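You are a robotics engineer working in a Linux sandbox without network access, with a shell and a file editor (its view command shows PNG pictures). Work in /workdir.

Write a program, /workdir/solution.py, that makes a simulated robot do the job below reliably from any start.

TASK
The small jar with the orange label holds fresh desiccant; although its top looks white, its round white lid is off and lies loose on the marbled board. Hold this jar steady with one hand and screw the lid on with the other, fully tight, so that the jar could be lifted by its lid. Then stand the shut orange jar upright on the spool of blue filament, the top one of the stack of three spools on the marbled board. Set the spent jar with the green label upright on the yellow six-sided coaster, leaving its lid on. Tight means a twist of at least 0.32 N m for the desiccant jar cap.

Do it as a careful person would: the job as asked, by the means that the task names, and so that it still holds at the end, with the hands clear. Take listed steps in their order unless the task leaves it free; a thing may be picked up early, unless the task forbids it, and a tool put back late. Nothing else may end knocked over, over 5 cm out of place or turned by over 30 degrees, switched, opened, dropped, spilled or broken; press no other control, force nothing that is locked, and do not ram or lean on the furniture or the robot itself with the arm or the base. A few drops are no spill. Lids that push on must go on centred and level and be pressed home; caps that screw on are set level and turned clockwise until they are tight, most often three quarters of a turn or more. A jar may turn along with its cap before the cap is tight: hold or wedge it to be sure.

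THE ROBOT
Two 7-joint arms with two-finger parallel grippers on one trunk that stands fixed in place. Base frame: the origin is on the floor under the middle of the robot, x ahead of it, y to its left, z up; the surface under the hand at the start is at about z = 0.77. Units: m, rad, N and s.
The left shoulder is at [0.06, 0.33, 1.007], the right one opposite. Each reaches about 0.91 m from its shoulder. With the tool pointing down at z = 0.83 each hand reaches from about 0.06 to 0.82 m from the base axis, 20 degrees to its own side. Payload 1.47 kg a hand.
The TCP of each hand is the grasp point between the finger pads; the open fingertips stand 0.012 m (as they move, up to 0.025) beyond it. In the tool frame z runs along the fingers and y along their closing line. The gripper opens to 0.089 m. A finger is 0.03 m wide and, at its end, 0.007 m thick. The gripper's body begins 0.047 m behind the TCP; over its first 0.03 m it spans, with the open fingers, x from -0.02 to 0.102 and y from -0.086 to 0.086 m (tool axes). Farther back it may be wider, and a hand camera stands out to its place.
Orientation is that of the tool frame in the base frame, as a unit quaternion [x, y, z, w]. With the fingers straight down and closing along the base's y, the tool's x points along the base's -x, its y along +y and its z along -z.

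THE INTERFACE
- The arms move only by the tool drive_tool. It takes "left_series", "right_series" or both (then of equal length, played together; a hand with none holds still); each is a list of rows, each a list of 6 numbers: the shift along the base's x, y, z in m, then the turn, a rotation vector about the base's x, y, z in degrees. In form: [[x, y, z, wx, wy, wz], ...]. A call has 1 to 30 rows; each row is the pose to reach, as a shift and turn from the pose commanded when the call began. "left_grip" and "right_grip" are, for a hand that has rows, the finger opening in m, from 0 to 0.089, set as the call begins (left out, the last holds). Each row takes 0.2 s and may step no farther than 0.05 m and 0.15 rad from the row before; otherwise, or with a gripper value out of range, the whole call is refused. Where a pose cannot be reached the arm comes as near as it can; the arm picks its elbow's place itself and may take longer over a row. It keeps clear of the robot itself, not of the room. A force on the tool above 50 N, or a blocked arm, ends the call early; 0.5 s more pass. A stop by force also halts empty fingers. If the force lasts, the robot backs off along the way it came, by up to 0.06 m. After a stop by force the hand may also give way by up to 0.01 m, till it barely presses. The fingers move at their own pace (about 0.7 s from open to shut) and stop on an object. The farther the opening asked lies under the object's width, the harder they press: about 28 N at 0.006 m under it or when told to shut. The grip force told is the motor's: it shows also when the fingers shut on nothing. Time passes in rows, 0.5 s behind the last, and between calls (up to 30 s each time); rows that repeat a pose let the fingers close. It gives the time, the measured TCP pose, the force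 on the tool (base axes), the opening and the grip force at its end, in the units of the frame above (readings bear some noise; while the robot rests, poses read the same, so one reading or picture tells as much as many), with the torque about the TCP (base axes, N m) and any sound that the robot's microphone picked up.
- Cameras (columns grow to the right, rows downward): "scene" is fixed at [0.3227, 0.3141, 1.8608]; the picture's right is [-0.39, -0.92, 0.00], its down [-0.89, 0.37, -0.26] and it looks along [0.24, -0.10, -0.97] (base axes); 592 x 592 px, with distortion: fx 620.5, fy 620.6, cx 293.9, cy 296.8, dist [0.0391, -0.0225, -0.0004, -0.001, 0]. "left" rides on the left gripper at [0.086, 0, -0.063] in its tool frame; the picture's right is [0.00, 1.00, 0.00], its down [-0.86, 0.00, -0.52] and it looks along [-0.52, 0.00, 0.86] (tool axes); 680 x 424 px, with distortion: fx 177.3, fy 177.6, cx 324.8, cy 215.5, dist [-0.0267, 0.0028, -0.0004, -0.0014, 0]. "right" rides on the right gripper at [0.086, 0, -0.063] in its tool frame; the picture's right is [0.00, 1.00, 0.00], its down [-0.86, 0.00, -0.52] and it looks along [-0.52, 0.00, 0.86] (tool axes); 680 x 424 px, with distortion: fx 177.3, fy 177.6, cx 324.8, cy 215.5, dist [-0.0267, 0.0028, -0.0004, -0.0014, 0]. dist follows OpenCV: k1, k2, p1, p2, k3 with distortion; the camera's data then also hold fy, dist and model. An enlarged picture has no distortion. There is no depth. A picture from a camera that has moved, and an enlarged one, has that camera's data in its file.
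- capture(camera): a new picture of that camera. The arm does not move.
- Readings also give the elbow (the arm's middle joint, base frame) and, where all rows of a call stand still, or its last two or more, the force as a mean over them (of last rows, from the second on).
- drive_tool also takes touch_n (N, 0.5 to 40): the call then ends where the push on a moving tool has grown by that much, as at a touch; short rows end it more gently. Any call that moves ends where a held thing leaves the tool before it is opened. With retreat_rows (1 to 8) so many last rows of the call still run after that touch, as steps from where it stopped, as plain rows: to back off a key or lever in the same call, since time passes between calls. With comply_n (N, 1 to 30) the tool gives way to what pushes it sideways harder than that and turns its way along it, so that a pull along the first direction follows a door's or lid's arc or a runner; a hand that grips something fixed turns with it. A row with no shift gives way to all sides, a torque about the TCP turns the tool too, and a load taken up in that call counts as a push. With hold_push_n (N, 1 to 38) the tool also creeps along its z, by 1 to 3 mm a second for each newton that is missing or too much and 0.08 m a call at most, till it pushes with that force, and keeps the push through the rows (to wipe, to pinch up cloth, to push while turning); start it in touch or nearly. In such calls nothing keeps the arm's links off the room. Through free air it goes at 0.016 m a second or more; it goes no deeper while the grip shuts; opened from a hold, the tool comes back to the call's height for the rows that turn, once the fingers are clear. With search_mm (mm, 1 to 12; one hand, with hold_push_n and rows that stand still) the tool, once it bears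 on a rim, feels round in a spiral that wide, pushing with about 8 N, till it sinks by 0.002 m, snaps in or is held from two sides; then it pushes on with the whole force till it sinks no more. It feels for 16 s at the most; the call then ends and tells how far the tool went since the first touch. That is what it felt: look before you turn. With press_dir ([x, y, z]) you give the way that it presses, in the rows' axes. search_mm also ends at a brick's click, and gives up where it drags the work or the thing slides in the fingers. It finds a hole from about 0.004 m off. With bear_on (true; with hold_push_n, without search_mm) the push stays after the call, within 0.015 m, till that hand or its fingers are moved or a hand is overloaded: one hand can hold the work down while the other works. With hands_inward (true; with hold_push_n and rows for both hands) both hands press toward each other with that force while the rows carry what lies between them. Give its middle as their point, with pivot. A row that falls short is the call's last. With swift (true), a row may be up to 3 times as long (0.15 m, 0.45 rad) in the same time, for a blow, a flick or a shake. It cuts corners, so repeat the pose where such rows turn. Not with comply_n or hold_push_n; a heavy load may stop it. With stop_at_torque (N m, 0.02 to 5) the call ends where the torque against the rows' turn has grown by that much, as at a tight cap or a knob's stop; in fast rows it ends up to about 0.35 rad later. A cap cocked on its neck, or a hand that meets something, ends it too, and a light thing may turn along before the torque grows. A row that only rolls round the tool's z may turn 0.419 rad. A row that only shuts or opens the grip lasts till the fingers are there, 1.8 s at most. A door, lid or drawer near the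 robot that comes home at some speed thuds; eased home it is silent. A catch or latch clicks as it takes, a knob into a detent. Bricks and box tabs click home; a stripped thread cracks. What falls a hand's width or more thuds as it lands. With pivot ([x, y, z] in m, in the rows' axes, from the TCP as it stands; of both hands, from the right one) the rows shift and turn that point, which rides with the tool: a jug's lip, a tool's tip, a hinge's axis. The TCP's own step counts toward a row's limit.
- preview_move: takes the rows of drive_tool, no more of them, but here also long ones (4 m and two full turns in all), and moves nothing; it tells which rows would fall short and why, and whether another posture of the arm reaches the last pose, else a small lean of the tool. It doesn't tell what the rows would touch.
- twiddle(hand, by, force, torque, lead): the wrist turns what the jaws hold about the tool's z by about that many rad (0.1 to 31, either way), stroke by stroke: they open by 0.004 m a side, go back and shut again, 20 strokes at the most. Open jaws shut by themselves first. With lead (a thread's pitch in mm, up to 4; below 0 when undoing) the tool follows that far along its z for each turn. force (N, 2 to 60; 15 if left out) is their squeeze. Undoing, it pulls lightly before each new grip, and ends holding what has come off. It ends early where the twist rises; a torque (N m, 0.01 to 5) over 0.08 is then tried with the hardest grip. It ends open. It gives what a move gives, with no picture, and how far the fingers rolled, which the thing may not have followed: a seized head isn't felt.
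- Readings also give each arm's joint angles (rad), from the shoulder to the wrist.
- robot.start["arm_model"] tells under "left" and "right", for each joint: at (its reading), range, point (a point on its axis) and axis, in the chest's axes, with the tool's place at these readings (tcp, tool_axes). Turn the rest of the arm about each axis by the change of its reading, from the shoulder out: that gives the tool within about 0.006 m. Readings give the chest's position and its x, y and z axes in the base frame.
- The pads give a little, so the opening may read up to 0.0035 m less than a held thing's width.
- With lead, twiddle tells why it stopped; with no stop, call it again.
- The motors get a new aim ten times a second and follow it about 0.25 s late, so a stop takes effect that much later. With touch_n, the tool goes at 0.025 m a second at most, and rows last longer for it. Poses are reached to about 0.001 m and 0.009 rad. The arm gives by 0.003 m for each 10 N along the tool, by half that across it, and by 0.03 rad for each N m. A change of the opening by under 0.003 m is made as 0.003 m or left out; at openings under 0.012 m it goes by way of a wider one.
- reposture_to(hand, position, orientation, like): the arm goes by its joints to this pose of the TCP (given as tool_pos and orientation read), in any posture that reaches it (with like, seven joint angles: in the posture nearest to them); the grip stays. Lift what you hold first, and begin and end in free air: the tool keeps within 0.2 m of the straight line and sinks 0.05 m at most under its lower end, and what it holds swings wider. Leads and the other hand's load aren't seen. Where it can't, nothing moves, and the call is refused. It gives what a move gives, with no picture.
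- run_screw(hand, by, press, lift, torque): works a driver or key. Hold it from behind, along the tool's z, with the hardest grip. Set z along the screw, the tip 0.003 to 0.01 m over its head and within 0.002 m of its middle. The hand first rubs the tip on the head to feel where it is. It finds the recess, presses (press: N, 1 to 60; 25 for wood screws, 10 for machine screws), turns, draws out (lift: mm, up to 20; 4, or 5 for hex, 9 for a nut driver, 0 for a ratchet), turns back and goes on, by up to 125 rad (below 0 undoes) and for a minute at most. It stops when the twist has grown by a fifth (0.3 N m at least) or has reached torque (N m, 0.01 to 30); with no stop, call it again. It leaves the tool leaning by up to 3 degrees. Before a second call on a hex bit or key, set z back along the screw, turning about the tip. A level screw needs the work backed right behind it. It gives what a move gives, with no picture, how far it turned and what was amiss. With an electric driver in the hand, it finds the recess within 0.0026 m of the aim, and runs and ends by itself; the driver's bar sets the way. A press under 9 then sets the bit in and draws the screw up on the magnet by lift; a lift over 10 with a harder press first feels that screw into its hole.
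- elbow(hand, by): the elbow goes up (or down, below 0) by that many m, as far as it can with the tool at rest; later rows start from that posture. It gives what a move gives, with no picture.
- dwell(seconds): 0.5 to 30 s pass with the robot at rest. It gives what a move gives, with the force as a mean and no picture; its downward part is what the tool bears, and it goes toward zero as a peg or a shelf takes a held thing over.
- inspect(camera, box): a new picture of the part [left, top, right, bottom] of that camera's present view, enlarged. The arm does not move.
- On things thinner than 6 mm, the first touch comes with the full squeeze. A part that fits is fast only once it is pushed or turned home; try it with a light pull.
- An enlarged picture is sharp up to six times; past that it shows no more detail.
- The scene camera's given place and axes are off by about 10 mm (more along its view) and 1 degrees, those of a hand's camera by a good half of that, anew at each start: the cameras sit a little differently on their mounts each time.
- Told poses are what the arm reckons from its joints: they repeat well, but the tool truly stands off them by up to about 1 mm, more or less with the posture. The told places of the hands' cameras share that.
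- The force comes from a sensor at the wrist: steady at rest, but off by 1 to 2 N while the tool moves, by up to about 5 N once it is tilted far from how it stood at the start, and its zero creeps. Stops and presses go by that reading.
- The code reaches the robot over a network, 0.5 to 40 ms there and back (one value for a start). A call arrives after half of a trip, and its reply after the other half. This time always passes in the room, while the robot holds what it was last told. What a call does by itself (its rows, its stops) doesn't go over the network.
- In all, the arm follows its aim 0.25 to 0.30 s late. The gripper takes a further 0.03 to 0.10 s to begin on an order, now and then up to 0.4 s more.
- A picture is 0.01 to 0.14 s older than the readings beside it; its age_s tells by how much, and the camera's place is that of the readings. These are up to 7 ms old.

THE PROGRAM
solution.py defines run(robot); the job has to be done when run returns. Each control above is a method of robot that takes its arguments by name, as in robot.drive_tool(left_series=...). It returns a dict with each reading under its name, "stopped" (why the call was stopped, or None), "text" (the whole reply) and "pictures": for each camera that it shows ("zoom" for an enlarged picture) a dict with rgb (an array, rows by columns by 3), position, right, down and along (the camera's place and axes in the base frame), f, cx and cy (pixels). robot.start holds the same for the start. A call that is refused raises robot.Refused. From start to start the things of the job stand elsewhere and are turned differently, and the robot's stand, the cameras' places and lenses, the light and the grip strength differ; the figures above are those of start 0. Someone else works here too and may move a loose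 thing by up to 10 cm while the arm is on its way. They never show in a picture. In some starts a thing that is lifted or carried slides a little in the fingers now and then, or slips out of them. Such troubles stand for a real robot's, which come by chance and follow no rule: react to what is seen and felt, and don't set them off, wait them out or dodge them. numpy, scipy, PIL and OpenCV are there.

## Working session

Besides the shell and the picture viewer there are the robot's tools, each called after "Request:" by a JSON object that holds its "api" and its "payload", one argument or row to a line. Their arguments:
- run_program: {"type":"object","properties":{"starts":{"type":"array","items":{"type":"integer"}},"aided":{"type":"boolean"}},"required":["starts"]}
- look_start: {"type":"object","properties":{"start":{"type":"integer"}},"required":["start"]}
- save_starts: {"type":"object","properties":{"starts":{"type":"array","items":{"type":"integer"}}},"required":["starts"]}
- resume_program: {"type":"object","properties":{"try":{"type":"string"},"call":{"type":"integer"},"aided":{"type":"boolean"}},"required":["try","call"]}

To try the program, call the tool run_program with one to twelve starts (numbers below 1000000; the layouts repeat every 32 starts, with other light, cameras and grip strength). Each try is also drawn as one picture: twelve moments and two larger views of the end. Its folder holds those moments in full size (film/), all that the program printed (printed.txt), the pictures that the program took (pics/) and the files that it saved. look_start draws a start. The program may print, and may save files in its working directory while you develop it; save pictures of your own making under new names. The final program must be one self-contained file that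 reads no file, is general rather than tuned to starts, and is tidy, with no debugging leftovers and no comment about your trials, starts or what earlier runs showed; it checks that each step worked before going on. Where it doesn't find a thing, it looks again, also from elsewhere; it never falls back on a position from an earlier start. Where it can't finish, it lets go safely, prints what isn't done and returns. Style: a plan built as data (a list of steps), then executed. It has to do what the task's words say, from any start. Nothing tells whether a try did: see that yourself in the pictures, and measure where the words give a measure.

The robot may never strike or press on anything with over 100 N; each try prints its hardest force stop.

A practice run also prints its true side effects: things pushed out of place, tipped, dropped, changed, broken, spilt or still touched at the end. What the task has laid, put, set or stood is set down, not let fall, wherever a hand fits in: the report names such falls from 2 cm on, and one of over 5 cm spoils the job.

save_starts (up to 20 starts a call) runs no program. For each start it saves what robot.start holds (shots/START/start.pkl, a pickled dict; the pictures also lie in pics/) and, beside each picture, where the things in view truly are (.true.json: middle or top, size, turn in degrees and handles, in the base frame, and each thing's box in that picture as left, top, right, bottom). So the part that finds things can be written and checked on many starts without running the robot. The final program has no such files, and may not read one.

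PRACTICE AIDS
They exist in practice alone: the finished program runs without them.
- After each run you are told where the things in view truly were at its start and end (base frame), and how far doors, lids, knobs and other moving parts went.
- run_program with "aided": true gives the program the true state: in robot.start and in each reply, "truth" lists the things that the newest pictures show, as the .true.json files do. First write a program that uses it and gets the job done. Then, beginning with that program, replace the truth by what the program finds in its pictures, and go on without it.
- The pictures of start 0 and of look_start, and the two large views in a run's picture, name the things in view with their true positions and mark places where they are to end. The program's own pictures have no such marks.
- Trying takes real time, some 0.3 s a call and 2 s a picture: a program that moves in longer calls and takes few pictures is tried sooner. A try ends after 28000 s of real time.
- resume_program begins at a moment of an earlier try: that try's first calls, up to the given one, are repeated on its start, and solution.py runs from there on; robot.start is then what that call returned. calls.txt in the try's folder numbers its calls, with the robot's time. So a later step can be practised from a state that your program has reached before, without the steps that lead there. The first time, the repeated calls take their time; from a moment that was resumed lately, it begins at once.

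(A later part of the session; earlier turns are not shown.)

```bash
cd /workdir; cat src/d_job.py
```

```text
# ---------------------------------------------------------------------------------------------
# The job.

def at(x, y, height, heading, lean=0.0):
    return Pose(np.array([x, y, height], float), float(heading), float(lean))


LEFT_REST = at(0.42, 0.42, 0.38, -20)
LEFT_JOINTS = [-0.55, -0.3, 0.3, 1.8, 0.1, 1.6, 2.55]
RIGHT_REST = at(0.32, -0.03, 0.22, 90, 70)
RIGHT_JOINTS = [0.6, -0.5, 0.0, 2.8, 1.7, 0.8, -2.2]
LOOKOUTS = [at(0.41, 0.42, 0.26, -15, 20), at(0.46, 0.49, 0.25, -90), at(0.48, 0.40, 0.25, -170),
            at(0.70, 0.43, 0.37, -180, -28), at(0.43, 0.30, 0.23, -90, 20), at(0.44, 0.24, 0.24, -40)]
SPOOL_LOOKOUT = 3                          # the one of them from which the spool is seen from above
MORE_LOOKOUTS = [at(0.54, 0.34, 0.24, -30), at(0.52, 0.55, 0.24, -20), at(0.36, 0.50, 0.22, -90)]

WORK_ZONE = ((0.35, 0.25), (0.47, 0.37))   # where both arms can take their working postures
FREE_ZONE = ((0.40, 0.22), (0.58, 0.54))   # where the left hand can lean far to any side
HOLD_HEADINGS = (90, 82, 98)
HOLD_LEAN, SCREW_LEAN, REACH_LEAN = 70, 25, 35
STROKE = 70                                # degrees that the lid is turned in one grip
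PITCH = 0.003                              # how far the lid sinks in one turn
SNUG, TIGHT, AIM = 0.15, 0.42, 0.55        # N m: where turning slows, the least accepted, the twist sought

HOVER = 0.105                              # height of the TCP at which the fingers clear the jars
JAR_GRIP = 0.035                           # height of the TCP over the foot of a held jar
LID_GRIP = 0.023                           # the same for the lid
CARRY = 0.04                               # height at which a jar's foot is carried
FINGERTIP = 0.018                          # how far the open fingers reach beyond the TCP
OPEN, AJAR, SHUT = 0.08, 0.072, 0.04       # finger openings
SAG = 0.045                                # how far a load can slide down and still be held

# What the left hand holds: how deep its foot is under the TCP, the pose in which it was taken,
# and the pixels that it covered then with their colours (none once it has slid).
Load = namedtuple("Load", "name depth origin pixels colours")


class Job:
    """What is known, and the moves that the steps are made of."""

    def __init__(self, robot):
        self.rig = Rig(robot)
        self.left, self.right = self.rig.left, self.rig.right
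        self.scene = None
        self.load = None
        self.surveyed = self.seated = self.tight = self.holding = self.centred = self.checked = False

    # Looking ---------------------------------------------------------------------------------

    def survey(self):
        """Look over the board from several sides; the first time, calibrate on its pattern too."""
        if self.scene is None:
            self.right.reposture(RIGHT_REST, RIGHT_JOINTS)
            self.left.reposture(LEFT_REST, LEFT_JOINTS)
        self.left.go(self.left.pose._replace(place=self.left.place * [1, 1, 0] + max(self.left.place[2], 0.25) * UP),
                     opening=0.089)
        shots = []
        for lookouts in (LOOKOUTS, MORE_LOOKOUTS):
            for pose in lookouts:
                self.left.go(pose)
                shots.append(self.rig.snap())
            if self.scene is None:
                self.rig.mount, self.rig.floor = calibrate(
                    lambda mount: [View(picture, mount) for picture, _ in shots], ZONE, TABLE_HEIGHT)
                self.scene = Scene([self.rig.view(*shot) for shot in shots], self.rig.floor)
            views = [self.rig.view(*shot) for shot in shots]
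            self.scene.survey([views.pop(SPOOL_LOOKOUT)], views)
            things = self.scene.things
            if len(things) == 5 or set(NAMES) - set(things) == {"lid"} and things["orange"].face != OPEN_JAR:
                break
        self.surveyed, self.seated = True, self.tight

    def look(self, name, enlarged=False):
        """A view of a thing from where the left hand is, without what the hand holds."""
        top = self.scene[name].top(self.scene.board)
        view = self.rig.view(*self.rig.snap(top + 1.6 * self.scene[name].face.outer * RING if enlarged else None))
        if self.load:
            held = Thing(self.scene[self.load.name].face, self.left.place - self.load.depth * UP)
            view.hide(held.corners(self.scene.board))
        return view

    def sight(self, name, slack=0.004):
        """Look at a thing again; True if it stands where it was thought to, else note its new place."""
        thing, view = self.scene[name], self.look(name)
        others = {*JARS, "lid"} - {name, self.load and self.load.name} if name in (*JARS, "lid") else ()
        for places, needed in ((square(thing.place, 0.008, 0.004), SURE),
                               (self.scene.beside(square(thing.place, 0.12, 0.004), others), SURE + 0.15)):
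            (score, found), = self.scene.search([view], thing.face, places, thing.place[2])
            if score >= needed:
                if apart(found.place, thing.place) < slack:
                    return True
                thing.place = found.place
                return False
        raise Trouble(f"{NAMES[name]} is no longer where it was")

    def measure(self, name, heading):
        """With the camera straight over a white top, set its place exactly; returns its height."""
        for _ in range(3):
            thing = self.scene[name]
            self.travel(self.over(thing.place, heading), AJAR)
            top, agreeing = measure_disc(self.look(name, True), thing.face, thing.top(self.scene.board))
            if agreeing > 0.6 and apart(top, thing.place) < 0.008:
                thing.place[:2] = top[:2]
                return top[2] - self.scene.board - thing.place[2]
            self.sight(name)
        raise Trouble(f"the outline of {NAMES[name]} is not clear")

    @staticmethod
    def over(place, heading):
        """The pose in which the camera is straight over a place."""
        return Pose(place * [1, 1, 0] + 0.086 * horizontal(heading) + (HOVER + 0.005) * UP, heading, 0.0)

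    # Finding room ----------------------------------------------------------------------------

    def room_for(self, poses, opening, without=(), hand=None, load=None):
        """The least gap that a hand, with its load, leaves to the things around it in these poses."""
        parts = [(hand or self.left).parts(pose, opening) for pose in poses]
        if load:
            parts += [[[*(pose.place - load.depth * UP), SHUT_JAR.outer]] for pose in poses]
        return room(np.vstack(parts), self.scene.posts(without))

    def best_heading(self, poses_for, opening, without, headings=range(-30, -215, -10), liked=-70):
        """The heading whose poses leave the most room and are in reach."""
        def merit(heading):
            return min(self.room_for(poses_for(heading), opening, without), 0.02) - 2e-5 * abs(heading - liked)

        for heading in sorted(headings, key=merit, reverse=True)[:8]:
            if merit(heading) > -0.003 and self.left.reaches(*poses_for(heading)):
                return float(heading)
        raise Trouble("there is no room for the hand")

    def travel(self, goal, opening=OPEN):
        """Go to a pose by the lowest way that keeps clear of everything."""
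        start, load = self.left.pose, self.load
        without = (load.name,) if load else ()

        def gap(poses):
            return self.room_for(poses, self.left.width if load else opening, without, load=load)

        def lifted(pose, height):
            return shifted(pose, max(0, height - pose.place[2]) * UP)

        def ways():
            yield [goal]
            if load:
                middle = blend(start, goal, 0.5)
                for radius, side in itertools.product((0.04, 0.08, 0.12), RING[::2]):
                    if self.scene.margin(middle.place + radius * side) > 0.04:
                        yield [shifted(middle, radius * side), goal]
            for height in (max(start.place[2], goal.place[2]), HOVER + 0.015, 0.2, 0.32):
                yield [lifted(start, height), lifted(goal, height), goal]

        needed = min(0.012, gap([start]), gap([goal])) - 0.002
        for way in ways():
            legs = list(zip([start] + way, way))
            if gap([blend(a, b, part) for a, b in legs for part in np.linspace(0, 1, 16)]) >= needed:
                for a, b in legs:
                    if b is goal or np.linalg.norm(a.place - b.place) > 0.002 or abs(a.heading - b.heading) > 1:
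                        self.left.go(b, 0.025 if load else 0.04, None if load else opening)
                        self.check_load()
                return
        raise Trouble("there is no free way for the hand")

    def hover(self, name, pose_for, opening=OPEN, slack=0.004):
        """Go to a pose that depends on a thing's place, following the thing if it has been moved."""
        for _ in range(4):
            pose = pose_for(self.scene[name].place)
            self.travel(pose, opening)
            if self.sight(name, slack):
                return pose
        raise Trouble(f"{NAMES[name]} does not stay in one place")

    # Taking and setting down -----------------------------------------------------------------

    def check_load(self):
        """Make sure that the load is in the hand, and looks there as it did when it was taken."""
        load = self.load
        if load and not self.left.gripping:
            raise Trouble(f"{NAMES[load.name]} is not in the hand")
        if load and load.pixels is not None:
            if changed_share(load.colours, self.rig.view(*self.rig.snap()).colour[load.pixels]) > 0.26:
                raise Trouble(f"{NAMES[load.name]} has slid in the fingers")

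    def take(self, name, depth, lift):
        """Shut the fingers on a thing whose foot is this deep under the TCP, and lift it."""
        self.left.grip(SHUT)
        if not self.left.gripping:
            raise Trouble(f"the fingers have not got {NAMES[name]}")
        view = self.rig.view(*self.rig.snap())
        pixels = cv2.erode(view.outline(self.scene[name].corners(self.scene.board)), np.ones((7, 7))) > view.hidden
        self.load = Load(name, depth, self.left.pose, pixels, view.colour[pixels])
        self.left.go(shifted(self.left.pose, lift * UP), 0.01)
        self.check_load()

    def take_jar(self, name, lean=0.0, headings=range(-30, -215, -10)):
        def above(place):
            def poses(heading):
                return [Pose(place + height * UP, heading, lean) for height in (HOVER, JAR_GRIP)]

            self.measure(name, self.best_heading(poses, OPEN, (name,), headings))
            return poses(self.best_heading(poses, OPEN, (name,), headings))[0]

        pose = self.hover(name, above, slack=0.012)
        self.left.creep(shifted(pose, (JAR_GRIP - HOVER) * UP))
        self.take(name, JAR_GRIP, CARRY)

    def set_down(self, pose):
        """Lower the load till it bears on something, at about this pose."""
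        if not self.left.feel(shifted(pose, -0.012 * UP)):
            raise Trouble(f"nothing is there to bear {NAMES[self.load.name]}")
        if self.left.place[2] > pose.place[2] + 0.012:
            raise Trouble(f"{NAMES[self.load.name]} has met something too early")
        self.check_load()

    def let_go(self, foot):
        """Open the fingers on a load whose foot now is at this height, and rise clear of it."""
        thing, pose = self.scene[self.load.name], self.left.pose
        thing.place = np.array([*pose.place[:2], foot])
        self.load = None
        self.left.grip(AJAR)
        self.left.go(shifted(pose, (foot + HOVER - pose.place[2]) * UP), 0.015)

    def landing(self, place, ahead=0.0):
        """Poses for setting the held jar down: some way past the place, over it, and on it."""
        def poses(heading):
            down = Pose(place + JAR_GRIP * UP, heading, 0.0)
            return [shifted(down, CARRY * UP + ahead * horizontal(heading)), shifted(down, CARRY * UP), down]

        return poses(self.best_heading(poses, AJAR, (self.load.name, "coaster"), liked=self.left.pose.heading))

    def put_back(self):
        """Lower the load where it was taken from, allowing for its hanging low in the fingers."""
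        load = self.load = self.load._replace(depth=self.load.depth + SAG, pixels=None)
        if apart(self.left.place, load.origin.place) > 0.01:
            self.left.go(shifted(self.left.pose, SAG * UP), 0.015)
            self.travel(shifted(load.origin, (SAG + 0.02) * UP))
        self.left.feel(shifted(load.origin, -0.012 * UP))

    def recover(self):
        """Put back what is held, let go, and take both hands up."""
        self.surveyed = False
        if self.load and self.left.gripping:
            try:
                self.put_back()
            except Trouble:
                if self.left.gripping:
                    self.left.feel(self.left.pose._replace(place=self.left.place * [1, 1, 0]))
        self.load = None
        self.left.grip(max(AJAR, self.left.width))
        self.back_off()

    def back_off(self):
        """Take the open left hand up and away from the jar, then the right hand off it."""
        pose = self.left.pose
        if pose.place[2] < 0.2:
            away = self.left.rotation.apply([0, 0, -0.05 if self.holding else 0.0])
            self.left.go(shifted(pose, away), 0.015)
            self.left.go(shifted(pose, away * [1, 1, 0] + max(away[2], HOVER + 0.02 - pose.place[2]) * UP), 0.02)
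        if self.holding:
            pose = self.right.pose
            self.right.grip(OPEN)
            back = shifted(pose, -0.08 * horizontal(pose.heading) + 0.015 * UP)
            self.right.go(back, 0.015)
            self.right.go(back._replace(place=back.place * [1, 1, 0] + 0.15 * UP))
            self.right.go(RIGHT_REST)
            self.holding = False

    # A jar that has fallen over --------------------------------------------------------------

    def fallen(self):
        return [name for name, thing in self.scene.things.items() if isinstance(thing, FallenJar)]

    def grip_on_fallen(self, name):
        """A pose for gripping a lying jar, and the lean at which it then stands, if the hand can turn so far."""
        jar = self.scene[name]
        place = jar.place - 0.004 * horizontal(jar.heading) + 0.03 * UP
        grips = [(0, 30, -60), (180, -60, 30)]
        grips += [(turn, lean, None) for lean in (0, 30, -30) for turn in (0, 180, 90, 270)]
        for needed, (turn, lean, upright) in itertools.product((0.008, -0.002), grips):
            pose = Pose(place, (jar.heading + turn + 320) % 360 - 320, float(lean))
            poses = [shifted(pose, rise * UP) for rise in (0.09, 0.045, 0)]
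            if self.room_for(poses, OPEN, (name,)) > needed and self.left.reaches(*poses):
                return pose, upright
        raise Trouble(f"there is no room to take up {NAMES[name]}")

    def stand_up(self):
        """Carry a lying jar to a free place, and stand it there if the grip allows; else lay it there."""
        name = self.fallen()[0]
        pose, upright = self.grip_on_fallen(name)
        lean, depth = (pose.lean, pose.place[2]) if upright is None else (upright, JAR_GRIP)
        places = grid(*FREE_ZONE, 0, 0.02).reshape(-1, 3)
        place = max(places, key=lambda place: min(
            room(np.array([[*place, 0.0]]), self.scene.posts((name,))), self.scene.margin(place) + 0.03))

        def poses(heading):
            return [Pose(place + (depth + rise) * UP, heading, lean) for rise in (0.06, 0)]

        self.travel(shifted(pose, 0.09 * UP))
        self.left.creep(pose)
        self.take(name, FALLEN_JAR.outer, 0.06)
        above, down = poses(self.best_heading(poses, AJAR, (name,), range(0, -280, -15), pose.heading))
        self.travel(above)
        self.set_down(down)
        self.let_go(0.0)
        self.surveyed = False

    # The work place --------------------------------------------------------------------------

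    @staticmethod
    def holding_pose(place, heading, back=0.006):
        return Pose(place * [1, 1, 0] - back * horizontal(heading) + 0.026 * UP, float(heading), HOLD_LEAN)

    def screwing_pose(self, place, heading):
        """The pose that grips the lid of a jar at a place, with the fingertips clear of the jar's body."""
        pose = Pose(place * [1, 1, 0] + 0.0555 * UP, float(heading), SCREW_LEAN)
        return shifted(pose, -self.left.attitude(pose).apply([0.007, 0, 0.02]))

    def work_room(self, place):
        """The room for holding, shutting and taking away a jar at a place, and the holder's heading."""
        without = ("orange", "lid")
        away = max(self.room_for([Pose(place + JAR_GRIP * UP, heading, REACH_LEAN)], OPEN, without)
                   for heading in range(-60, -170, -20))
        options = []
        for heading in HOLD_HEADINGS:
            holding = [self.holding_pose(place, heading, back) for back in (0.006, 0.04, 0.08)]
            turning = [self.screwing_pose(place, heading - 180 + turn * STROKE) for turn in np.linspace(-0.5, 0.5, 5)]
            options.append((min(self.room_for(holding, OPEN, without, self.right) - 0.005, away, 0.015,
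                                self.room_for(turning, AJAR, without), self.scene.margin(place) - 0.035), heading))
        return max(options, key=lambda option: option[0])

    def jar_has_room(self):
        if self.tight or "orange" not in self.scene.things:
            return self.tight
        place = self.scene["orange"].place
        inside = np.all((place[:2] > np.array(WORK_ZONE[0]) - 0.005) & (place[:2] < np.array(WORK_ZONE[1]) + 0.005))
        return inside and self.work_room(place)[0] >= 0.007

    def move_jar_to_work_place(self):
        def merit(place):
            beside = room(np.array([[*place, SHUT_JAR.outer]]), self.scene.posts(("orange",)))
            return (min(self.work_room(place)[0], beside - 0.01) + 0.05 * min(self.scene.margin(place), 0.1)
                    - 0.02 * apart(place, self.scene["orange"].place))

        place = max(grid(*WORK_ZONE, 0, 0.02).reshape(-1, 3), key=merit)
        self.take_jar("orange")
        _, above, down = self.landing(place)
        self.travel(above)
        self.set_down(down)
        self.let_go(0.0)
        self.sight("orange")

    # The lid ---------------------------------------------------------------------------------

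    def set_lid(self):
        """Lay the lid on the neck, and see from above that it has sunk into its seat."""
        jar = self.scene["orange"]
        if "lid" in self.scene.things or jar.face == OPEN_JAR:
            jar.face = OPEN_JAR
            self.take_lid()
            self.lay_lid()
        elif self.lid_height() > SEATED_JAR.height + 0.0025:
            self.retake_lid()
            self.lay_lid()
        self.seated = self.lid_height() <= SEATED_JAR.height + 0.0025

    def lid_heading(self, lid, height):
        jar = self.scene["orange"].place

        def poses(heading):
            return [self.over(lid, heading), Pose(lid * [1, 1, 0] + height * UP, heading, 0.0), self.over(jar, heading)]

        return self.best_heading(poses, AJAR, ("lid",) if height < 0.05 else ("lid", "orange"))

    def take_lid(self):
        def above(place):
            heading = self.lid_heading(place, LID_GRIP)
            self.measure("lid", heading)
            return Pose(self.scene["lid"].place + HOVER * UP, heading, 0.0)

        pose = self.hover("lid", above, AJAR)
        self.left.go(shifted(pose, (0.075 - HOVER) * UP), 0.015)
        touched = self.left.feel(shifted(pose, (FINGERTIP - 0.008 - HOVER) * UP))
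        felt = self.left.place[2] - FINGERTIP
        if not touched or abs(self.rig.floor + felt - self.scene.board) > 0.006:
            raise Trouble("the fingers did not come down on the board beside the lid")
        self.rig.floor += felt
        self.left.go(shifted(pose, (LID_GRIP - HOVER) * UP))
        self.take("lid", LID_GRIP, 0.02)

    def retake_lid(self):
        jar = self.scene["orange"]
        foot = jar.face.height - LID.height
        pose = Pose(jar.place + HOVER * UP, self.left.pose.heading, 0.0)
        self.travel(pose, AJAR)
        self.left.creep(shifted(pose, (foot + LID_GRIP - HOVER) * UP))
        self.scene.things["lid"] = Thing(LID, jar.place + foot * UP)
        jar.face = OPEN_JAR
        self.take("lid", LID_GRIP, 0.025)

    def lay_lid(self):
        heading = self.left.pose.heading
        self.measure("orange", heading)
        jar = self.scene["orange"]
        seat = Pose(jar.place + (SEATED_JAR.height - LID.height + LID_GRIP) * UP, round(heading), 0.0)
        self.left.go(shifted(seat, 0.028 * UP), 0.02)
        self.left.settle(shifted(seat, 0.022 * UP))
        self.set_down(seat)
        self.let_go(0.0)
        del self.scene.things["lid"]
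        jar.face = SEATED_JAR

    def lid_height(self):
        """Measure how high the top of the lid stands that lies on the orange jar."""
        jar = self.scene["orange"]
        heading = self.best_heading(lambda heading: [self.over(jar.place, heading)], AJAR, (),
                                    liked=self.left.pose.heading)
        jar.face = LID._replace(height=self.measure("orange", heading))
        return jar.face.height

    def hold_jar(self, heading):
        """Grip the jar's body from the side, just over the board, while the left hand watches."""
        place = self.scene["orange"].place
        self.travel(Pose(place + 0.025 * horizontal(heading) + 0.16 * UP, heading - 180.0, 0.0), AJAR)
        ready = self.holding_pose(place, heading, 0.08)
        self.holding = True
        self.right.go(shifted(ready, 0.11 * UP), opening=OPEN)
        self.check_jar_stayed()
        self.right.go(shifted(ready, 0.05 * UP), 0.02)
        if not self.right.feel(shifted(ready, -0.012 * UP)) or self.right.place[2] > 0.029:
            raise Trouble("the right hand did not come down on the board")
        rise = (self.right.place[2] + 0.003 - ready.place[2]) * UP
        self.right.go(shifted(ready, rise))
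        self.check_jar_stayed()
        self.right.creep(shifted(self.holding_pose(place, heading), rise))
        self.right.grip(SHUT)
        if not self.right.gripping:
            raise Trouble("the right hand has not got the jar")
        self.check_jar_stayed()

    def check_jar_stayed(self):
        if not self.sight("orange", 0.008):
            raise Trouble("the orange jar has been moved")

    def moments(self):
        """The clockwise twist about the jar's axis as each of the wrists feels it."""
        axis = self.scene["orange"].place
        return np.array([sign * (hand.read("ft_torque") + np.cross(hand.place - axis, hand.read("wrist_force")))[2]
                         for hand, sign in ((self.left, 1), (self.right, -1))])

    def turn_lid(self, angle, rate, **options):
        """Turn the gripped lid clockwise about the jar's axis, following the thread."""
        count = int(np.ceil(angle / rate))
        parts = [min(1, (k + 1) / count) for k in range(count + 1)]
        pivot = (self.scene["orange"].place - self.left.place) * [1, 1, 0]
        return self.left.drive([[0, 0, -PITCH * angle / 360 * part, 0, 0, -angle * part] for part in parts],
                               pivot=pivot.tolist(), **options)

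    def stroke(self, first, last, twists):
        """Grip the lid and turn it from one heading toward another, noting the twists on the way."""
        self.left.grip(0.068)
        self.left.settle(self.screwing_pose(self.scene["orange"].place, first))
        zero = self.moments()
        self.left.grip(SHUT)
        if not self.left.gripping:
            raise Trouble("the left hand has not got the lid")
        self.left.drive([[0, 0, -0.0012, 0, 0, 0]])
        while self.left.pose.heading > last + 2 and not self.is_tight(twists):
            if max(twists[-5:], default=0) >= SNUG:
                self.turn_lid(3, 3)
            elif self.turn_lid(self.left.pose.heading - last, 4, stop_at_torque=SNUG):
                twists.append(SNUG)
                continue
            twists.append(min(self.moments() - zero))
        return first - self.left.pose.heading

    @staticmethod
    def is_tight(twists):
        """Whether the twist has reached its aim, or stays high while a grip slips."""
        return max(twists, default=0) >= AIM or len(twists) > 8 and min(twists[-8:]) >= TIGHT

    def screw_lid(self):
        """Hold the jar and turn the lid till both wrists feel it tight; then see that it has gone down."""
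        heading = self.work_room(self.scene["orange"].place)[1]
        seated = self.scene["orange"].face.height
        self.hold_jar(heading)
        ready = self.screwing_pose(self.scene["orange"].place, heading - 180 + STROKE / 2)
        self.left.go(shifted(ready, self.left.attitude(ready).apply([0, 0, -0.04])))
        turned, twists = 0.0, []
        while turned < 720 and not self.is_tight(twists):
            turned += self.stroke(heading - 180 + STROKE / 2, heading - 180 - STROKE / 2, twists)
        self.left.grip(AJAR)
        self.back_off()
        if not self.is_tight(twists) or self.lid_height() > max(SHUT_JAR.height + 0.002, seated - 0.0015):
            raise Trouble("the lid has not taken the thread")
        self.tight = True
        print(f"the lid is tight after {turned:.0f} degrees, at {max(twists):.2f} N m")

    # The jars' last places -------------------------------------------------------------------

    def orange_is_on_spool(self):
        things = self.scene.things
        return self.tight and "orange" in things and things["orange"].place[2] > SPOOLS.height / 2

    def stand_on_spool(self):
        """Stand the jar on the top flange, on the near side of the hub's hole."""
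        def above(place, back=0.027):
            heading = np.degrees(np.arctan2(place[1] - 0.33, place[0] - 0.06)) - 15
            return Pose(place - back * horizontal(heading) + (SPOOLS.height + JAR_GRIP + CARRY) * UP,
                        heading, REACH_LEAN)

        before = above(self.scene["spool"].place, 0.17)
        self.take_jar("orange", REACH_LEAN, range(-60, -170, -10))
        self.travel(before)
        pose = self.hover("spool", above, slack=0.01)
        self.set_down(shifted(pose, -CARRY * UP))
        self.let_go(SPOOLS.height)
        self.sight("orange", 0.01)
        self.left.go(shifted(before, (HOVER - JAR_GRIP - CARRY) * UP))

    def green_is_on_coaster(self):
        things = self.scene.things
        return (self.centred and {"green", "coaster"} <= set(things)
                and apart(things["green"].place, things["coaster"].place) < 0.015)

    def set_on_coaster(self):
        """Carry the jar past the coaster for a clear look at it, then set the jar inside its rim."""
        coaster, self.centred = self.scene["coaster"], False
        self.take_jar("green")
        for _ in range(3):
            heading = self.hover("coaster", lambda place: self.landing(place, 0.065)[0], slack=0.0025).heading
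            down = Pose(coaster.place + JAR_GRIP * UP, heading, 0.0)
            self.travel(shifted(down, CARRY * UP))
            if self.sight("coaster", 0.012):
                break
        else:
            raise Trouble("the coaster does not stay in one place")
        self.set_down(down)
        self.let_go(0.003)
        self.measure("green", heading)
        self.centred = apart(self.scene["green"].place, coaster.place) < 0.008

    def check_result(self):
        self.survey()
        self.left.go(LEFT_REST)
        self.checked = self.orange_is_on_spool() and self.green_is_on_coaster()


# ---------------------------------------------------------------------------------------------
# The plan: what to do, how, how to tell that it is done, and whether it needs the step before.

Step = namedtuple("Step", "words act is_done follows")

PLAN = [
    Step("find the things", Job.survey, lambda job: job.surveyed, False),
    Step("stand up a jar that has fallen over", Job.stand_up, lambda job: not job.fallen(), False),
    Step("stand the orange jar where both hands can work", Job.move_jar_to_work_place, Job.jar_has_room, False),
    Step("set the lid on the orange jar", Job.set_lid, lambda job: job.seated, True),
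    Step("hold the orange jar and screw its lid tight", Job.screw_lid, lambda job: job.tight, True),
    Step("stand the orange jar on the blue spool", Job.stand_on_spool, Job.orange_is_on_spool, True),
    Step("set the green jar on the coaster", Job.set_on_coaster, Job.green_is_on_coaster, False),
    Step("clear the hands and check the result", Job.check_result, lambda job: job.checked, False),
]
MOST_TRIES = 5


def next_step(job, tries):
    """The first step that is not done and can still be tried."""
    blocked = False
    for step in PLAN:
        if step.is_done(job):
            blocked = False
        elif tries[step] >= MOST_TRIES * (3 if step is PLAN[0] else 1) or (blocked and step.follows):
            if step is PLAN[0]:
                return None
            blocked = True
        else:
            return step
    return None


def run(robot):
    job, tries = Job(robot), dict.fromkeys(PLAN, 0)
    while step := next_step(job, tries):
        tries[step] += 1
        try:
            step.act(job)
        except (Trouble, robot.Refused) as trouble:
            print(f"{step.words}: {trouble}")
            try:
                job.recover()
            except (Trouble, robot.Refused) as trouble:
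                print(f"while letting go: {trouble}")
    undone = [step.words for step in PLAN if not (job.scene and step.is_done(job))]
    print("not done: " + "; ".join(undone) if undone else "all done")
```

```bash
cd /workdir; ls dev runs runs/018* | head -120; cat dev/dbg.py dev/ed.py dev/x3.py dev/v11.py dev/v12.py dev/v8.py dev/lg.sh
```

```text
dev:
base.py
cal.pkl
cal_test.py
caps.py
dbg.py
e1.py
e2.py
e3.py
e4.py
e5.py
e6.py
e7.py
e8.py
ed.py
find_test.py
held.py
k2.py
kin.py
lg.sh
sl.py
st1.py
v10.py
v11.py
v12.py
v2.py
v3.py
v4.py
v5.py
v6.py
v7.py
v8.py
v9.py
x1.py
x2.py
x3.py

runs:
003_start0
004_start4
005_start0
006_start4
007_start4
008_start4
009_start4
010_start1
010_start2
010_start3
010_start5
010_start6
010_start7
011_start3
012_start10
012_start11
012_start12
012_start13
012_start14
012_start15
012_start8
012_start9
013_start21
013_start30
014_start12
015_start16
015_start17
015_start18
015_start19
015_start20
015_start21
015_start22
015_start23
015_start24
015_start25
015_start27
015_start30
016_start16
016_start17
016_start19
016_start26
016_start28
016_start29
016_start3
016_start31
016_start32
016_start33
016_start34
016_start35
017_start35
018_start17
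018_start22
018_start23
018_start26
018_start28
018_start29

runs/018_start17:
calls.txt
film.png
log.txt
printed.txt
solution.py
survey1.pkl
survey2.pkl
survey3.pkl
survey4.pkl
survey5.pkl
survey6.pkl
survey7.pkl
survey8.pkl
survey9.pkl

runs/018_start22:
calls.txt
film.png
log.txt
printed.txt
solution.py
survey1.pkl
survey10.pkl
survey11.pkl


# ---- development logging (not part of the final program)
import time as _time, pickle as _pk
_LOG=open('log.txt','w'); _TR={}; _SURV=[]
np.set_printoptions(precision=4,suppress=True,linewidth=220)
def _log(*a): print(*a,file=_LOG,flush=True)
def _truth(r):
    t=r.get('truth')
    if t is None: return
    if isinstance(t,dict): t=t.get('things',[])
    _TR['now']=[(x['name'][-3:],[round(1000*c) for c in x['centre']],x.get('yaw'),x.get('tilt')) for x in t if 'desicc' in x['name'] or 'coaster' in x['name']]
class _Spy:
    def __init__(s,r): s._r=r; s.n=0
    def __getattr__(s,k):
        f=getattr(s._r,k)
        if k in('start','Refused') or not callable(f): return f
        def g(**a):
            s.n+=1
            try: r=f(**a)
            except s._r.Refused as e:
                _log('  #%d'%s.n,k,'REFUSED',e); raise
            _truth(r)
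            if k=='preview_move':
                if 'every row' not in r['text']: _log('  #%d'%s.n,'preview',r['text'][:200].replace('\n',' '))
            elif 't' in r:
                h=a.get('hand') or ('left' if 'left_series' in a else 'right')
                o={x:y for x,y in a.items() if 'series' not in x and x not in('pivot','position','orientation','like')}
                known=('t:','left_','right_','chest','left joints','right joints','stopped')
                extra=[x[:150] for x in r['text'].split('\n') if x and not x.startswith(known)]
                _log('  #%d t%.1f'%(s.n,r['t']),h[0],r[h+'_tool_pos'],'w',r[h+'_gripper_width'],'F',r[h+'_wrist_force'],'Tz',r['left_ft_torque'][2],r['right_ft_torque'][2],o,(r['stopped'] or '')[:110],extra or '', 'q',np.round(r[h+'_joint angles'],1).tolist())
            elif k=='capture': _log('  #%d'%s.n,'cap',_TR.get('now',''))
            return r
        return g
def _wrap(cls,name,show=True):
    f=getattr(cls,name)
    def g(self,*a,**k):
        _log('>',name,*[x for x in a if isinstance(x,(str,float,int,np.ndarray))])
        try: r=f(self,*a,**k)
        except Trouble as e:
            _log('!',name,e); raise
        if r is not None: _log('<',name,r)
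        if name=='survey' and cls is Job: _log('things',{n:(t.place.round(4).tolist(),t.face.height) for n,t in self.scene.things.items()},'mount',self.rig.mount,'board',self.scene.board)
        if name in('measure','sight'): _log('  place',self.scene.things[a[0]].place)
        return r
    setattr(cls,name,g)
for _n in 'survey sight measure best_heading take let_go stand_up grip_on_fallen recover put_back move_jar_to_work_place set_lid screw_lid stand_on_spool set_on_coaster check_result hold_jar stroke lid_height'.split(): _wrap(Job,_n)
PLAN=[s._replace(act=getattr(Job,s.act.__name__)) for s in PLAN]
_search=Scene.search
def _s(self,views,face,guesses,foot=0.0,number=1):
    r=_search(self,views,face,guesses,foot,number); _log('  search h%.3f'%face.height,[(round(float(sc),2),t.place.round(3).tolist()) for sc,t in r]); return r
Scene.search=_s
_ssurvey=Scene.survey
def _ss(self,far,views):
    _SURV.append(1)
    _pk.dump(dict(board=self.board,views=[({**v.picture,'rgb':cv2.imencode('.png',v.picture['rgb'])[1]},v.origin,v.axes,cv2.imencode('.png',v.hidden)[1]) for v in far+views],truth=_TR.get('now')),open('survey%d.pkl'%len(_SURV),'wb'))
    return _ssurvey(self,far,views)
Scene.survey=_ss
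_ls=label_shares
def label_shares(views,top):
    r=_ls(views,top); _log('  label',top.round(3),{k:round(float(x),2) for k,x in r.items()}); return r
_mo=Job.moments
def _m(self):
    r=_mo(self); _log('  moments',r.round(3),round(self.left.pose.heading,1)); return r
Job.moments=_m
_md=measure_disc
def measure_disc(view,face,top):
    r=_md(view,face,top); _log('  disc',r[0],round(r[1],2)); return r
_cs=changed_share
def changed_share(a,b):
    r=_cs(a,b); _log('  changed %.3f of %d'%(r,len(a))); return r
_fl=find_lying
def find_lying(views,name,g):
    r=_fl(views,name,g); _log('  lying',name,round(r[0],2),r[1],r[2]); return r
_run=run
def run(robot):
    t=_time.time(); spy=_Spy(robot); _truth(robot.start)
    try: _run(spy)
    finally: print('calls',spy.n,'real',round(_time.time()-t))
def sub(path, old, new, count=1):
    s=open(path).read()
    assert old in s, (path, old[:60])
    open(path,'w').write(s.replace(old,new,count))
def between(path, a, b, new):
    s=open(path).read(); i=s.index(a); j=s.index(b,i)
    open(path,'w').write(s[:i]+new+s[j:])
V,S,A,J='src/a_vision.py','src/b_scene.py','src/c_arm.py','src/d_job.py'


def run(robot):
    spy=_Spy(robot); job=Job(spy); L=job.left; rng=np.random.default_rng(int(1e4*robot.start['left_tool_pos'][0]+robot.start['pictures']['left']['f']*100))
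    def truth(name):
        t=spy.capture(camera='scene')['truth']; t=t.get('things') if isinstance(t,dict) else t
        return [(x['name'][-3:],np.round(x['centre'],3).tolist(),x.get('tilt')) for x in t if 'desicc' in x['name']]
    def until(done):
        tries=dict.fromkeys(PLAN,0)
        while (step:=next_step(job,tries)) and not done(step):
            tries[step]+=1
            try: step.act(job)
            except (Trouble,robot.Refused) as e:
                print('  ',step.words,e,flush=True)
                try: job.recover()
                except (Trouble,robot.Refused) as e: print('  recover',e)
            if step is PLAN[0] and job.scene: print('   survey',{n:(t.place[:2].round(3).tolist(),getattr(t,'heading',t.face.height)) for n,t in job.scene.things.items() if n in JARS},flush=True)
    until(lambda s: s is PLAN[5])
    for k in range(4):
        name=('orange','green','orange','orange')[k]
        try:
            job.take_jar(name,35.0,range(-60,-170,-10))
            sp=job.scene['spool'].place
            if name=='orange':
                goal=Pose(sp-0.17*horizontal(-11.)+0.273*UP,-11.0,35.0); a=L.pose; f=rng.uniform(0.6,0.95)
                L.go(blend(a,goal,f)._replace(lean=35-rng.uniform(15,40)))
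            else:
                P=grid((0.4,0.25),(0.6,0.55),0,0.02).reshape(-1,3); P=[p for p in P if room(np.array([[*p,0.]]),job.scene.posts((name,)))>0.07]
                L.go(shifted(L.pose,0.05*UP)); L.go(Pose(P[rng.integers(len(P))]+0.1*UP,rng.uniform(-200,-30),-40.0))
            job.load=None; L.grip(0.089); job.rig.reading=spy.dwell(seconds=2); job.surveyed=False
            print('drop',name,L.place.round(3),flush=True); _log('DROP',name)
            L.go(L.pose._replace(place=L.place*[1,1,0]+0.27*UP,lean=0.0))
            until(lambda s: s not in PLAN[:2])
            print('  ->',_TR.get('now'),flush=True)
        except Trouble as e:
            print('x',e); job.recover(); until(lambda s: s not in PLAN[:2])
import sys; __name__='m'
exec(open('dev/v8.py').read())
def test(f):
    V,S=load(f'runs/{f}.pkl'); V=V[1:]
    sp=Thing(SPOOLS,max(Scene(V,S["board"]).search([load(f"runs/{f}.pkl")[0][0]],SPOOLS,grid(*FAR_ZONE,0,0.005).reshape(-1,3)))[1].place)
    for v in V: v.hide(sp.corners(S["board"]))
    G=grid((0.33,0.1),(0.8,0.74),S['board']+0.028,0.01).reshape(-1,3)
    for n in JARS:
        t=time.time(); sc,m,h=find_lying(V,n,G)
        flip=max(lying_scores(V,n,square(m,0.012,0.002),h+180+d).max() for d in(-6,0,6))
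        print(f,len(V),n,'%.2f'%sc,m,h,'flip %.2f'%flip,'%.1fs'%(time.time()-t))
for f in sys.argv[1:]: test(f)
import sys; __name__='m'
exec(open('dev/v8.py').read())
CASES=[('018_start17/survey4',(0.581,0.337),'orange'),('018_start17/survey4',(0.557,0.263),'green'),('018_start26/survey4',(0.653,0.48),'orange'),('018_start26/survey4',(0.516,0.546),'green'),
 ('018_start28/survey5',(0.335,0.284),'green'),('018_start22/survey2',(0.564,0.353),'orange'),('018_start23/survey2',(0.684,0.385),'orange')]
ims=[]
for f,p,n in CASES:
    V,S=load(f'runs/{f}.pkl'); ims+=[crop(v,np.array([*p,S['board']+0.028]),0.06,190) for v in V[:6]]
Image.fromarray(mont(ims,6)).save('m0.png')
import pickle,time,sys,glob
sys.path.insert(0,'.')
for f in 'a_vision b_scene'.split(): exec(open(f'src/{f}.py').read())
from mont import mont
from PIL import Image
np.set_printoptions(precision=3,suppress=True,linewidth=200)
def load(path):
    S=pickle.load(open(path,'rb')); V=[]
    for pic,o,a,h in S['views']:
        pic=dict(pic); pic['rgb']=cv2.imdecode(pic['rgb'],1)
        v=View(pic,np.zeros(6)); v.origin,v.axes,v.hidden=o,a,cv2.imdecode(h,0); V.append(v)
    return V,S
def crop(v,p,r,z=160):
    u,w,_=v.pixels(p+r*RING); c=np.array([u.mean(),w.mean()]); h=max(np.ptp(u),np.ptp(w))/2
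    M=np.array([[z/(2*h),0,z/2-c[0]*z/(2*h)],[0,z/(2*h),z/2-c[1]*z/(2*h)]])
    return cv2.warpAffine(v.picture['rgb'],M,(z,z),flags=cv2.INTER_CUBIC)
if __name__=='__main__':
    ims=[]
    for f,p in (('012_start12/survey1',(0.391,0.536)),('012_start12/survey2',(0.391,0.536)),('012_start9/survey1',(0.597,0.303)),('012_start9/survey6',(0.597,0.303))):
        V,S=load(f'runs/{f}.pkl')
        ims+=[crop(v,np.array([*p,S['board']+0.007]),0.075,220) for v in V[1:5]]
        ims.append(crop(V[0],np.array([0.815 if '12' in f[4:] else 0.865,0.382,S['board']+0.198]),0.15,220))
    Image.fromarray(mont(ims,5)).save('m0.png')
#!/bin/sh
# usage: lg.sh run from to
sed -n "$2,$3p" runs/$1/log.txt | sed -e 's/ q \[.*//' -e 's/; the commanded.*//' -e 's/stopped in row//' -e 's/the force on the tool changed by as much as was asked/TOUCH/' -e "s/[][',()]//g" -e 's/ *{} *$//' | grep -v '^[<>] \(sight\|best_heading\) [a-z0]' | grep -v '^  place' | cut -c1-${W:-150}
```

View /workdir/start0/pics/000_scene.png

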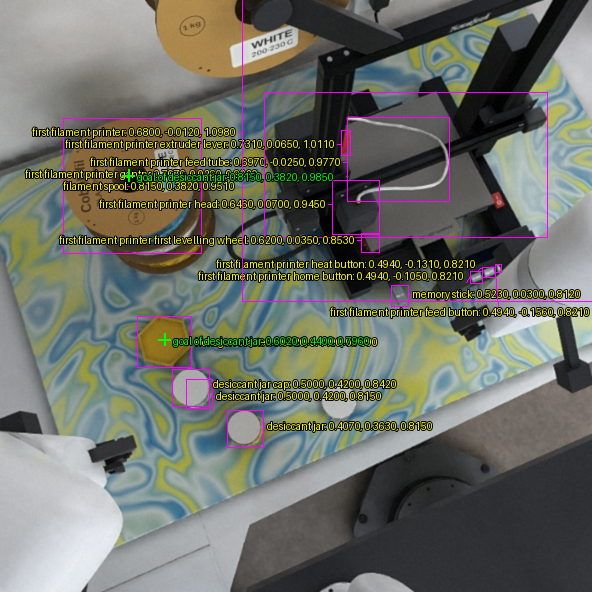

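```bash
cd /workdir; python3 dev/v12.py; ls runs/018_start*/*.pkl runs/016_start35/*.pkl | wc -l; for r in 17 22 23 26 28 29; do echo == $r; cut -c1-170 runs/018_start$r/printed.txt | head -14; done
```

```text
108
== 17
   survey {'orange': ([0.374, 0.365], 0.059), 'green': ([0.5, 0.419], 0.062)}
the lid is tight after 264 degrees, at 0.56 N m
drop orange [0.63  0.41  0.259]
   survey {'green': ([0.5, 0.419], 0.062)}
  -> [('jar', [581, 337, 814], -160.0, 89), ('jar', [500, 420, 815], -90.0, 0), ('ter', [396, 551, 789], -60.0, 0), ('cap', [500, 420, 842], -90.0, 0)]
drop green [0.58 0.25 0.1 ]
   survey {}
  -> [('jar', [581, 337, 814], -160.0, 89), ('jar', [557, 263, 814], -104.0, 89), ('ter', [396, 551, 789], -60.0, 0)]
x the orange jar is not to be seen
   survey {}
x the orange jar is not to be seen
   survey {}
== 22
   survey {'orange': ([0.397, 0.283], 0.059), 'green': ([0.55, 0.42], 0.062)}
the lid is tight after 274 degrees, at 0.61 N m
drop orange [0.645 0.387 0.228]
   survey {'green': ([0.549, 0.421], 0.062), 'orange': ([0.707, 0.03], np.float64(122.0))}
   stand up a jar that has fallen over there is no room to take up the orange jar
   survey {'green': ([0.549, 0.421], 0.062), 'orange': ([0.71, 0.026], np.float64(122.0))}
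   stand up a jar that has fallen over there is no room to take up the orange jar
   survey {'green': ([0.549, 0.421], 0.062), 'orange': ([0.717, 0.027], np.float64(118.0))}
   stand up a jar that has fallen over there is no room to take up the orange jar
   survey {'green': ([0.549, 0.421], 0.062), 'orange': ([0.711, 0.022], np.float64(122.0))}
   stand up a jar that has fallen over there is no room to take up the orange jar
   survey {'green': ([0.549, 0.421], 0.062), 'orange': ([0.719, 0.025], np.float64(118.0))}
   stand up a jar that has fallen over there is no room to take up the orange jar
   survey {'green': ([0.549, 0.421], 0.062), 'orange': ([0.719, 0.026], np.float64(118.0))}
== 23
   survey {'orange': ([0.344, 0.409], 0.059), 'green': ([0.501, 0.469], 0.062)}
the lid is tight after 266 degrees, at 0.55 N m
drop orange [0.626 0.453 0.251]
   survey {'green': ([0.501, 0.469], 0.062), 'orange': ([0.691, 0.382], np.float64(124.0))}
   stand up a jar that has fallen over the left hand met something
   survey {'green': ([0.5, 0.47], 0.062), 'orange': ([0.689, 0.382], np.float64(124.0))}
   stand up a jar that has fallen over the left hand met something
   survey {'green': ([0.501, 0.47], 0.062), 'orange': ([0.689, 0.382], np.float64(124.0))}
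   stand up a jar that has fallen over the left hand met something
   survey {'green': ([0.501, 0.47], 0.062), 'orange': ([0.689, 0.382], np.float64(124.0))}
   stand up a jar that has fallen over the left hand met something
   survey {'green': ([0.501, 0.47], 0.062), 'orange': ([0.689, 0.382], np.float64(124.0))}
   stand up a jar that has fallen over the left hand met something
   survey {'green': ([0.501, 0.469], 0.062), 'orange': ([0.689, 0.382], np.float64(124.0))}
== 26
   survey {'orange': ([0.48, 0.316], 0.059), 'green': ([0.502, 0.421], 0.062)}
the lid is tight after 263 degrees, at 0.55 N m
drop orange [0.598 0.38  0.216]
   survey {'green': ([0.501, 0.421], 0.062)}
  -> [('jar', [653, 480, 814], 177.0, 89), ('jar', [500, 420, 815], -90.0, 0), ('ter', [591, 334, 789], -80.0, 0), ('cap', [500, 420, 842], -90.0, 0)]
drop green [0.52 0.55 0.1 ]
   survey {}
  -> [('jar', [653, 480, 814], 177.0, 89), ('jar', [516, 546, 814], -160.0, 89), ('ter', [591, 334, 789], -80.0, 0), ('cap', [523, 520, 815], -160.0, 89)]
x the orange jar is not to be seen
   survey {}
x the orange jar is not to be seen
   survey {}
== 28
   survey {'orange': ([0.353, 0.328], 0.059), 'green': ([0.5, 0.47], 0.062)}
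the lid is tight after 264 degrees, at 0.55 N m
drop orange [0.631 0.455 0.259]
   survey {'green': ([0.484, 0.471], 0.062), 'orange': ([0.586, 0.546], np.float64(332.0))}
   survey {'orange': ([0.481, 0.222], 0.062), 'green': ([0.484, 0.471], 0.062)}
  -> [('jar', [480, 223, 815], 79.0, 0), ('jar', [484, 471, 815], -76.0, 0), ('ter', [491, 361, 789], -39.0, 0), ('cap', [480, 223, 842], 131.0, 0), ('cap', [484, 471, 84
drop green [0.4  0.45 0.1 ]
   survey {'orange': ([0.481, 0.222], 0.062)}
  -> [('jar', [480, 223, 815], 79.0, 0), ('jar', [335, 284, 814], -119.0, 89), ('ter', [491, 361, 789], -39.0, 0), ('cap', [357, 269, 815], -119.0, 89), ('cap', [480, 223
drop orange [0.587 0.374 0.198]
   survey {'orange': ([0.567, 0.416], 0.062)}
  -> [('jar', [566, 416, 815], 150.0, 0), ('jar', [335, 284, 814], -119.0, 89), ('ter', [491, 361, 789], -39.0, 0), ('cap', [566, 416, 842], -157.0, 0), ('cap', [357, 269
drop orange [0.635 0.456 0.238]
   survey {'orange': ([0.613, 0.482], 0.062)}
== 29
   survey {'orange': ([0.379, 0.328], 0.059), 'green': ([0.5, 0.421], 0.062)}
the lid is tight after 280 degrees, at 0.58 N m
drop orange [0.595 0.399 0.236]
   survey {'orange': ([0.741, 0.496], 0.059), 'green': ([0.5, 0.421], 0.062)}
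  -> [('jar', [735, 495, 818], 58.0, 180), ('jar', [500, 420, 815], -90.0, 0), ('ter', [480, 553, 789], -151.0, 0), ('cap', [500, 420, 842], -90.0, 0)]
drop green [0.399 0.269 0.099]
   survey {'orange': ([0.741, 0.497], 0.059), 'green': ([0.355, 0.329], np.float64(350.0))}
   survey {'orange': ([0.741, 0.497], 0.059), 'green': ([0.483, 0.299], np.float64(344.0))}
   survey {'orange': ([0.742, 0.497], 0.059), 'green': ([0.48, 0.303], 0.062)}
  -> [('jar', [735, 495, 818], 58.0, 180), ('jar', [480, 301, 815], -161.0, 0), ('ter', [480, 553, 789], -151.0, 0), ('cap', [480, 301, 842], -161.0, 0)]
x the left hand did not get where it was sent
Traceback (most recent call last):
  File "solution.py", line 1296, in run
    job.take_jar(name,35.0,range(-60,-170,-10))
```

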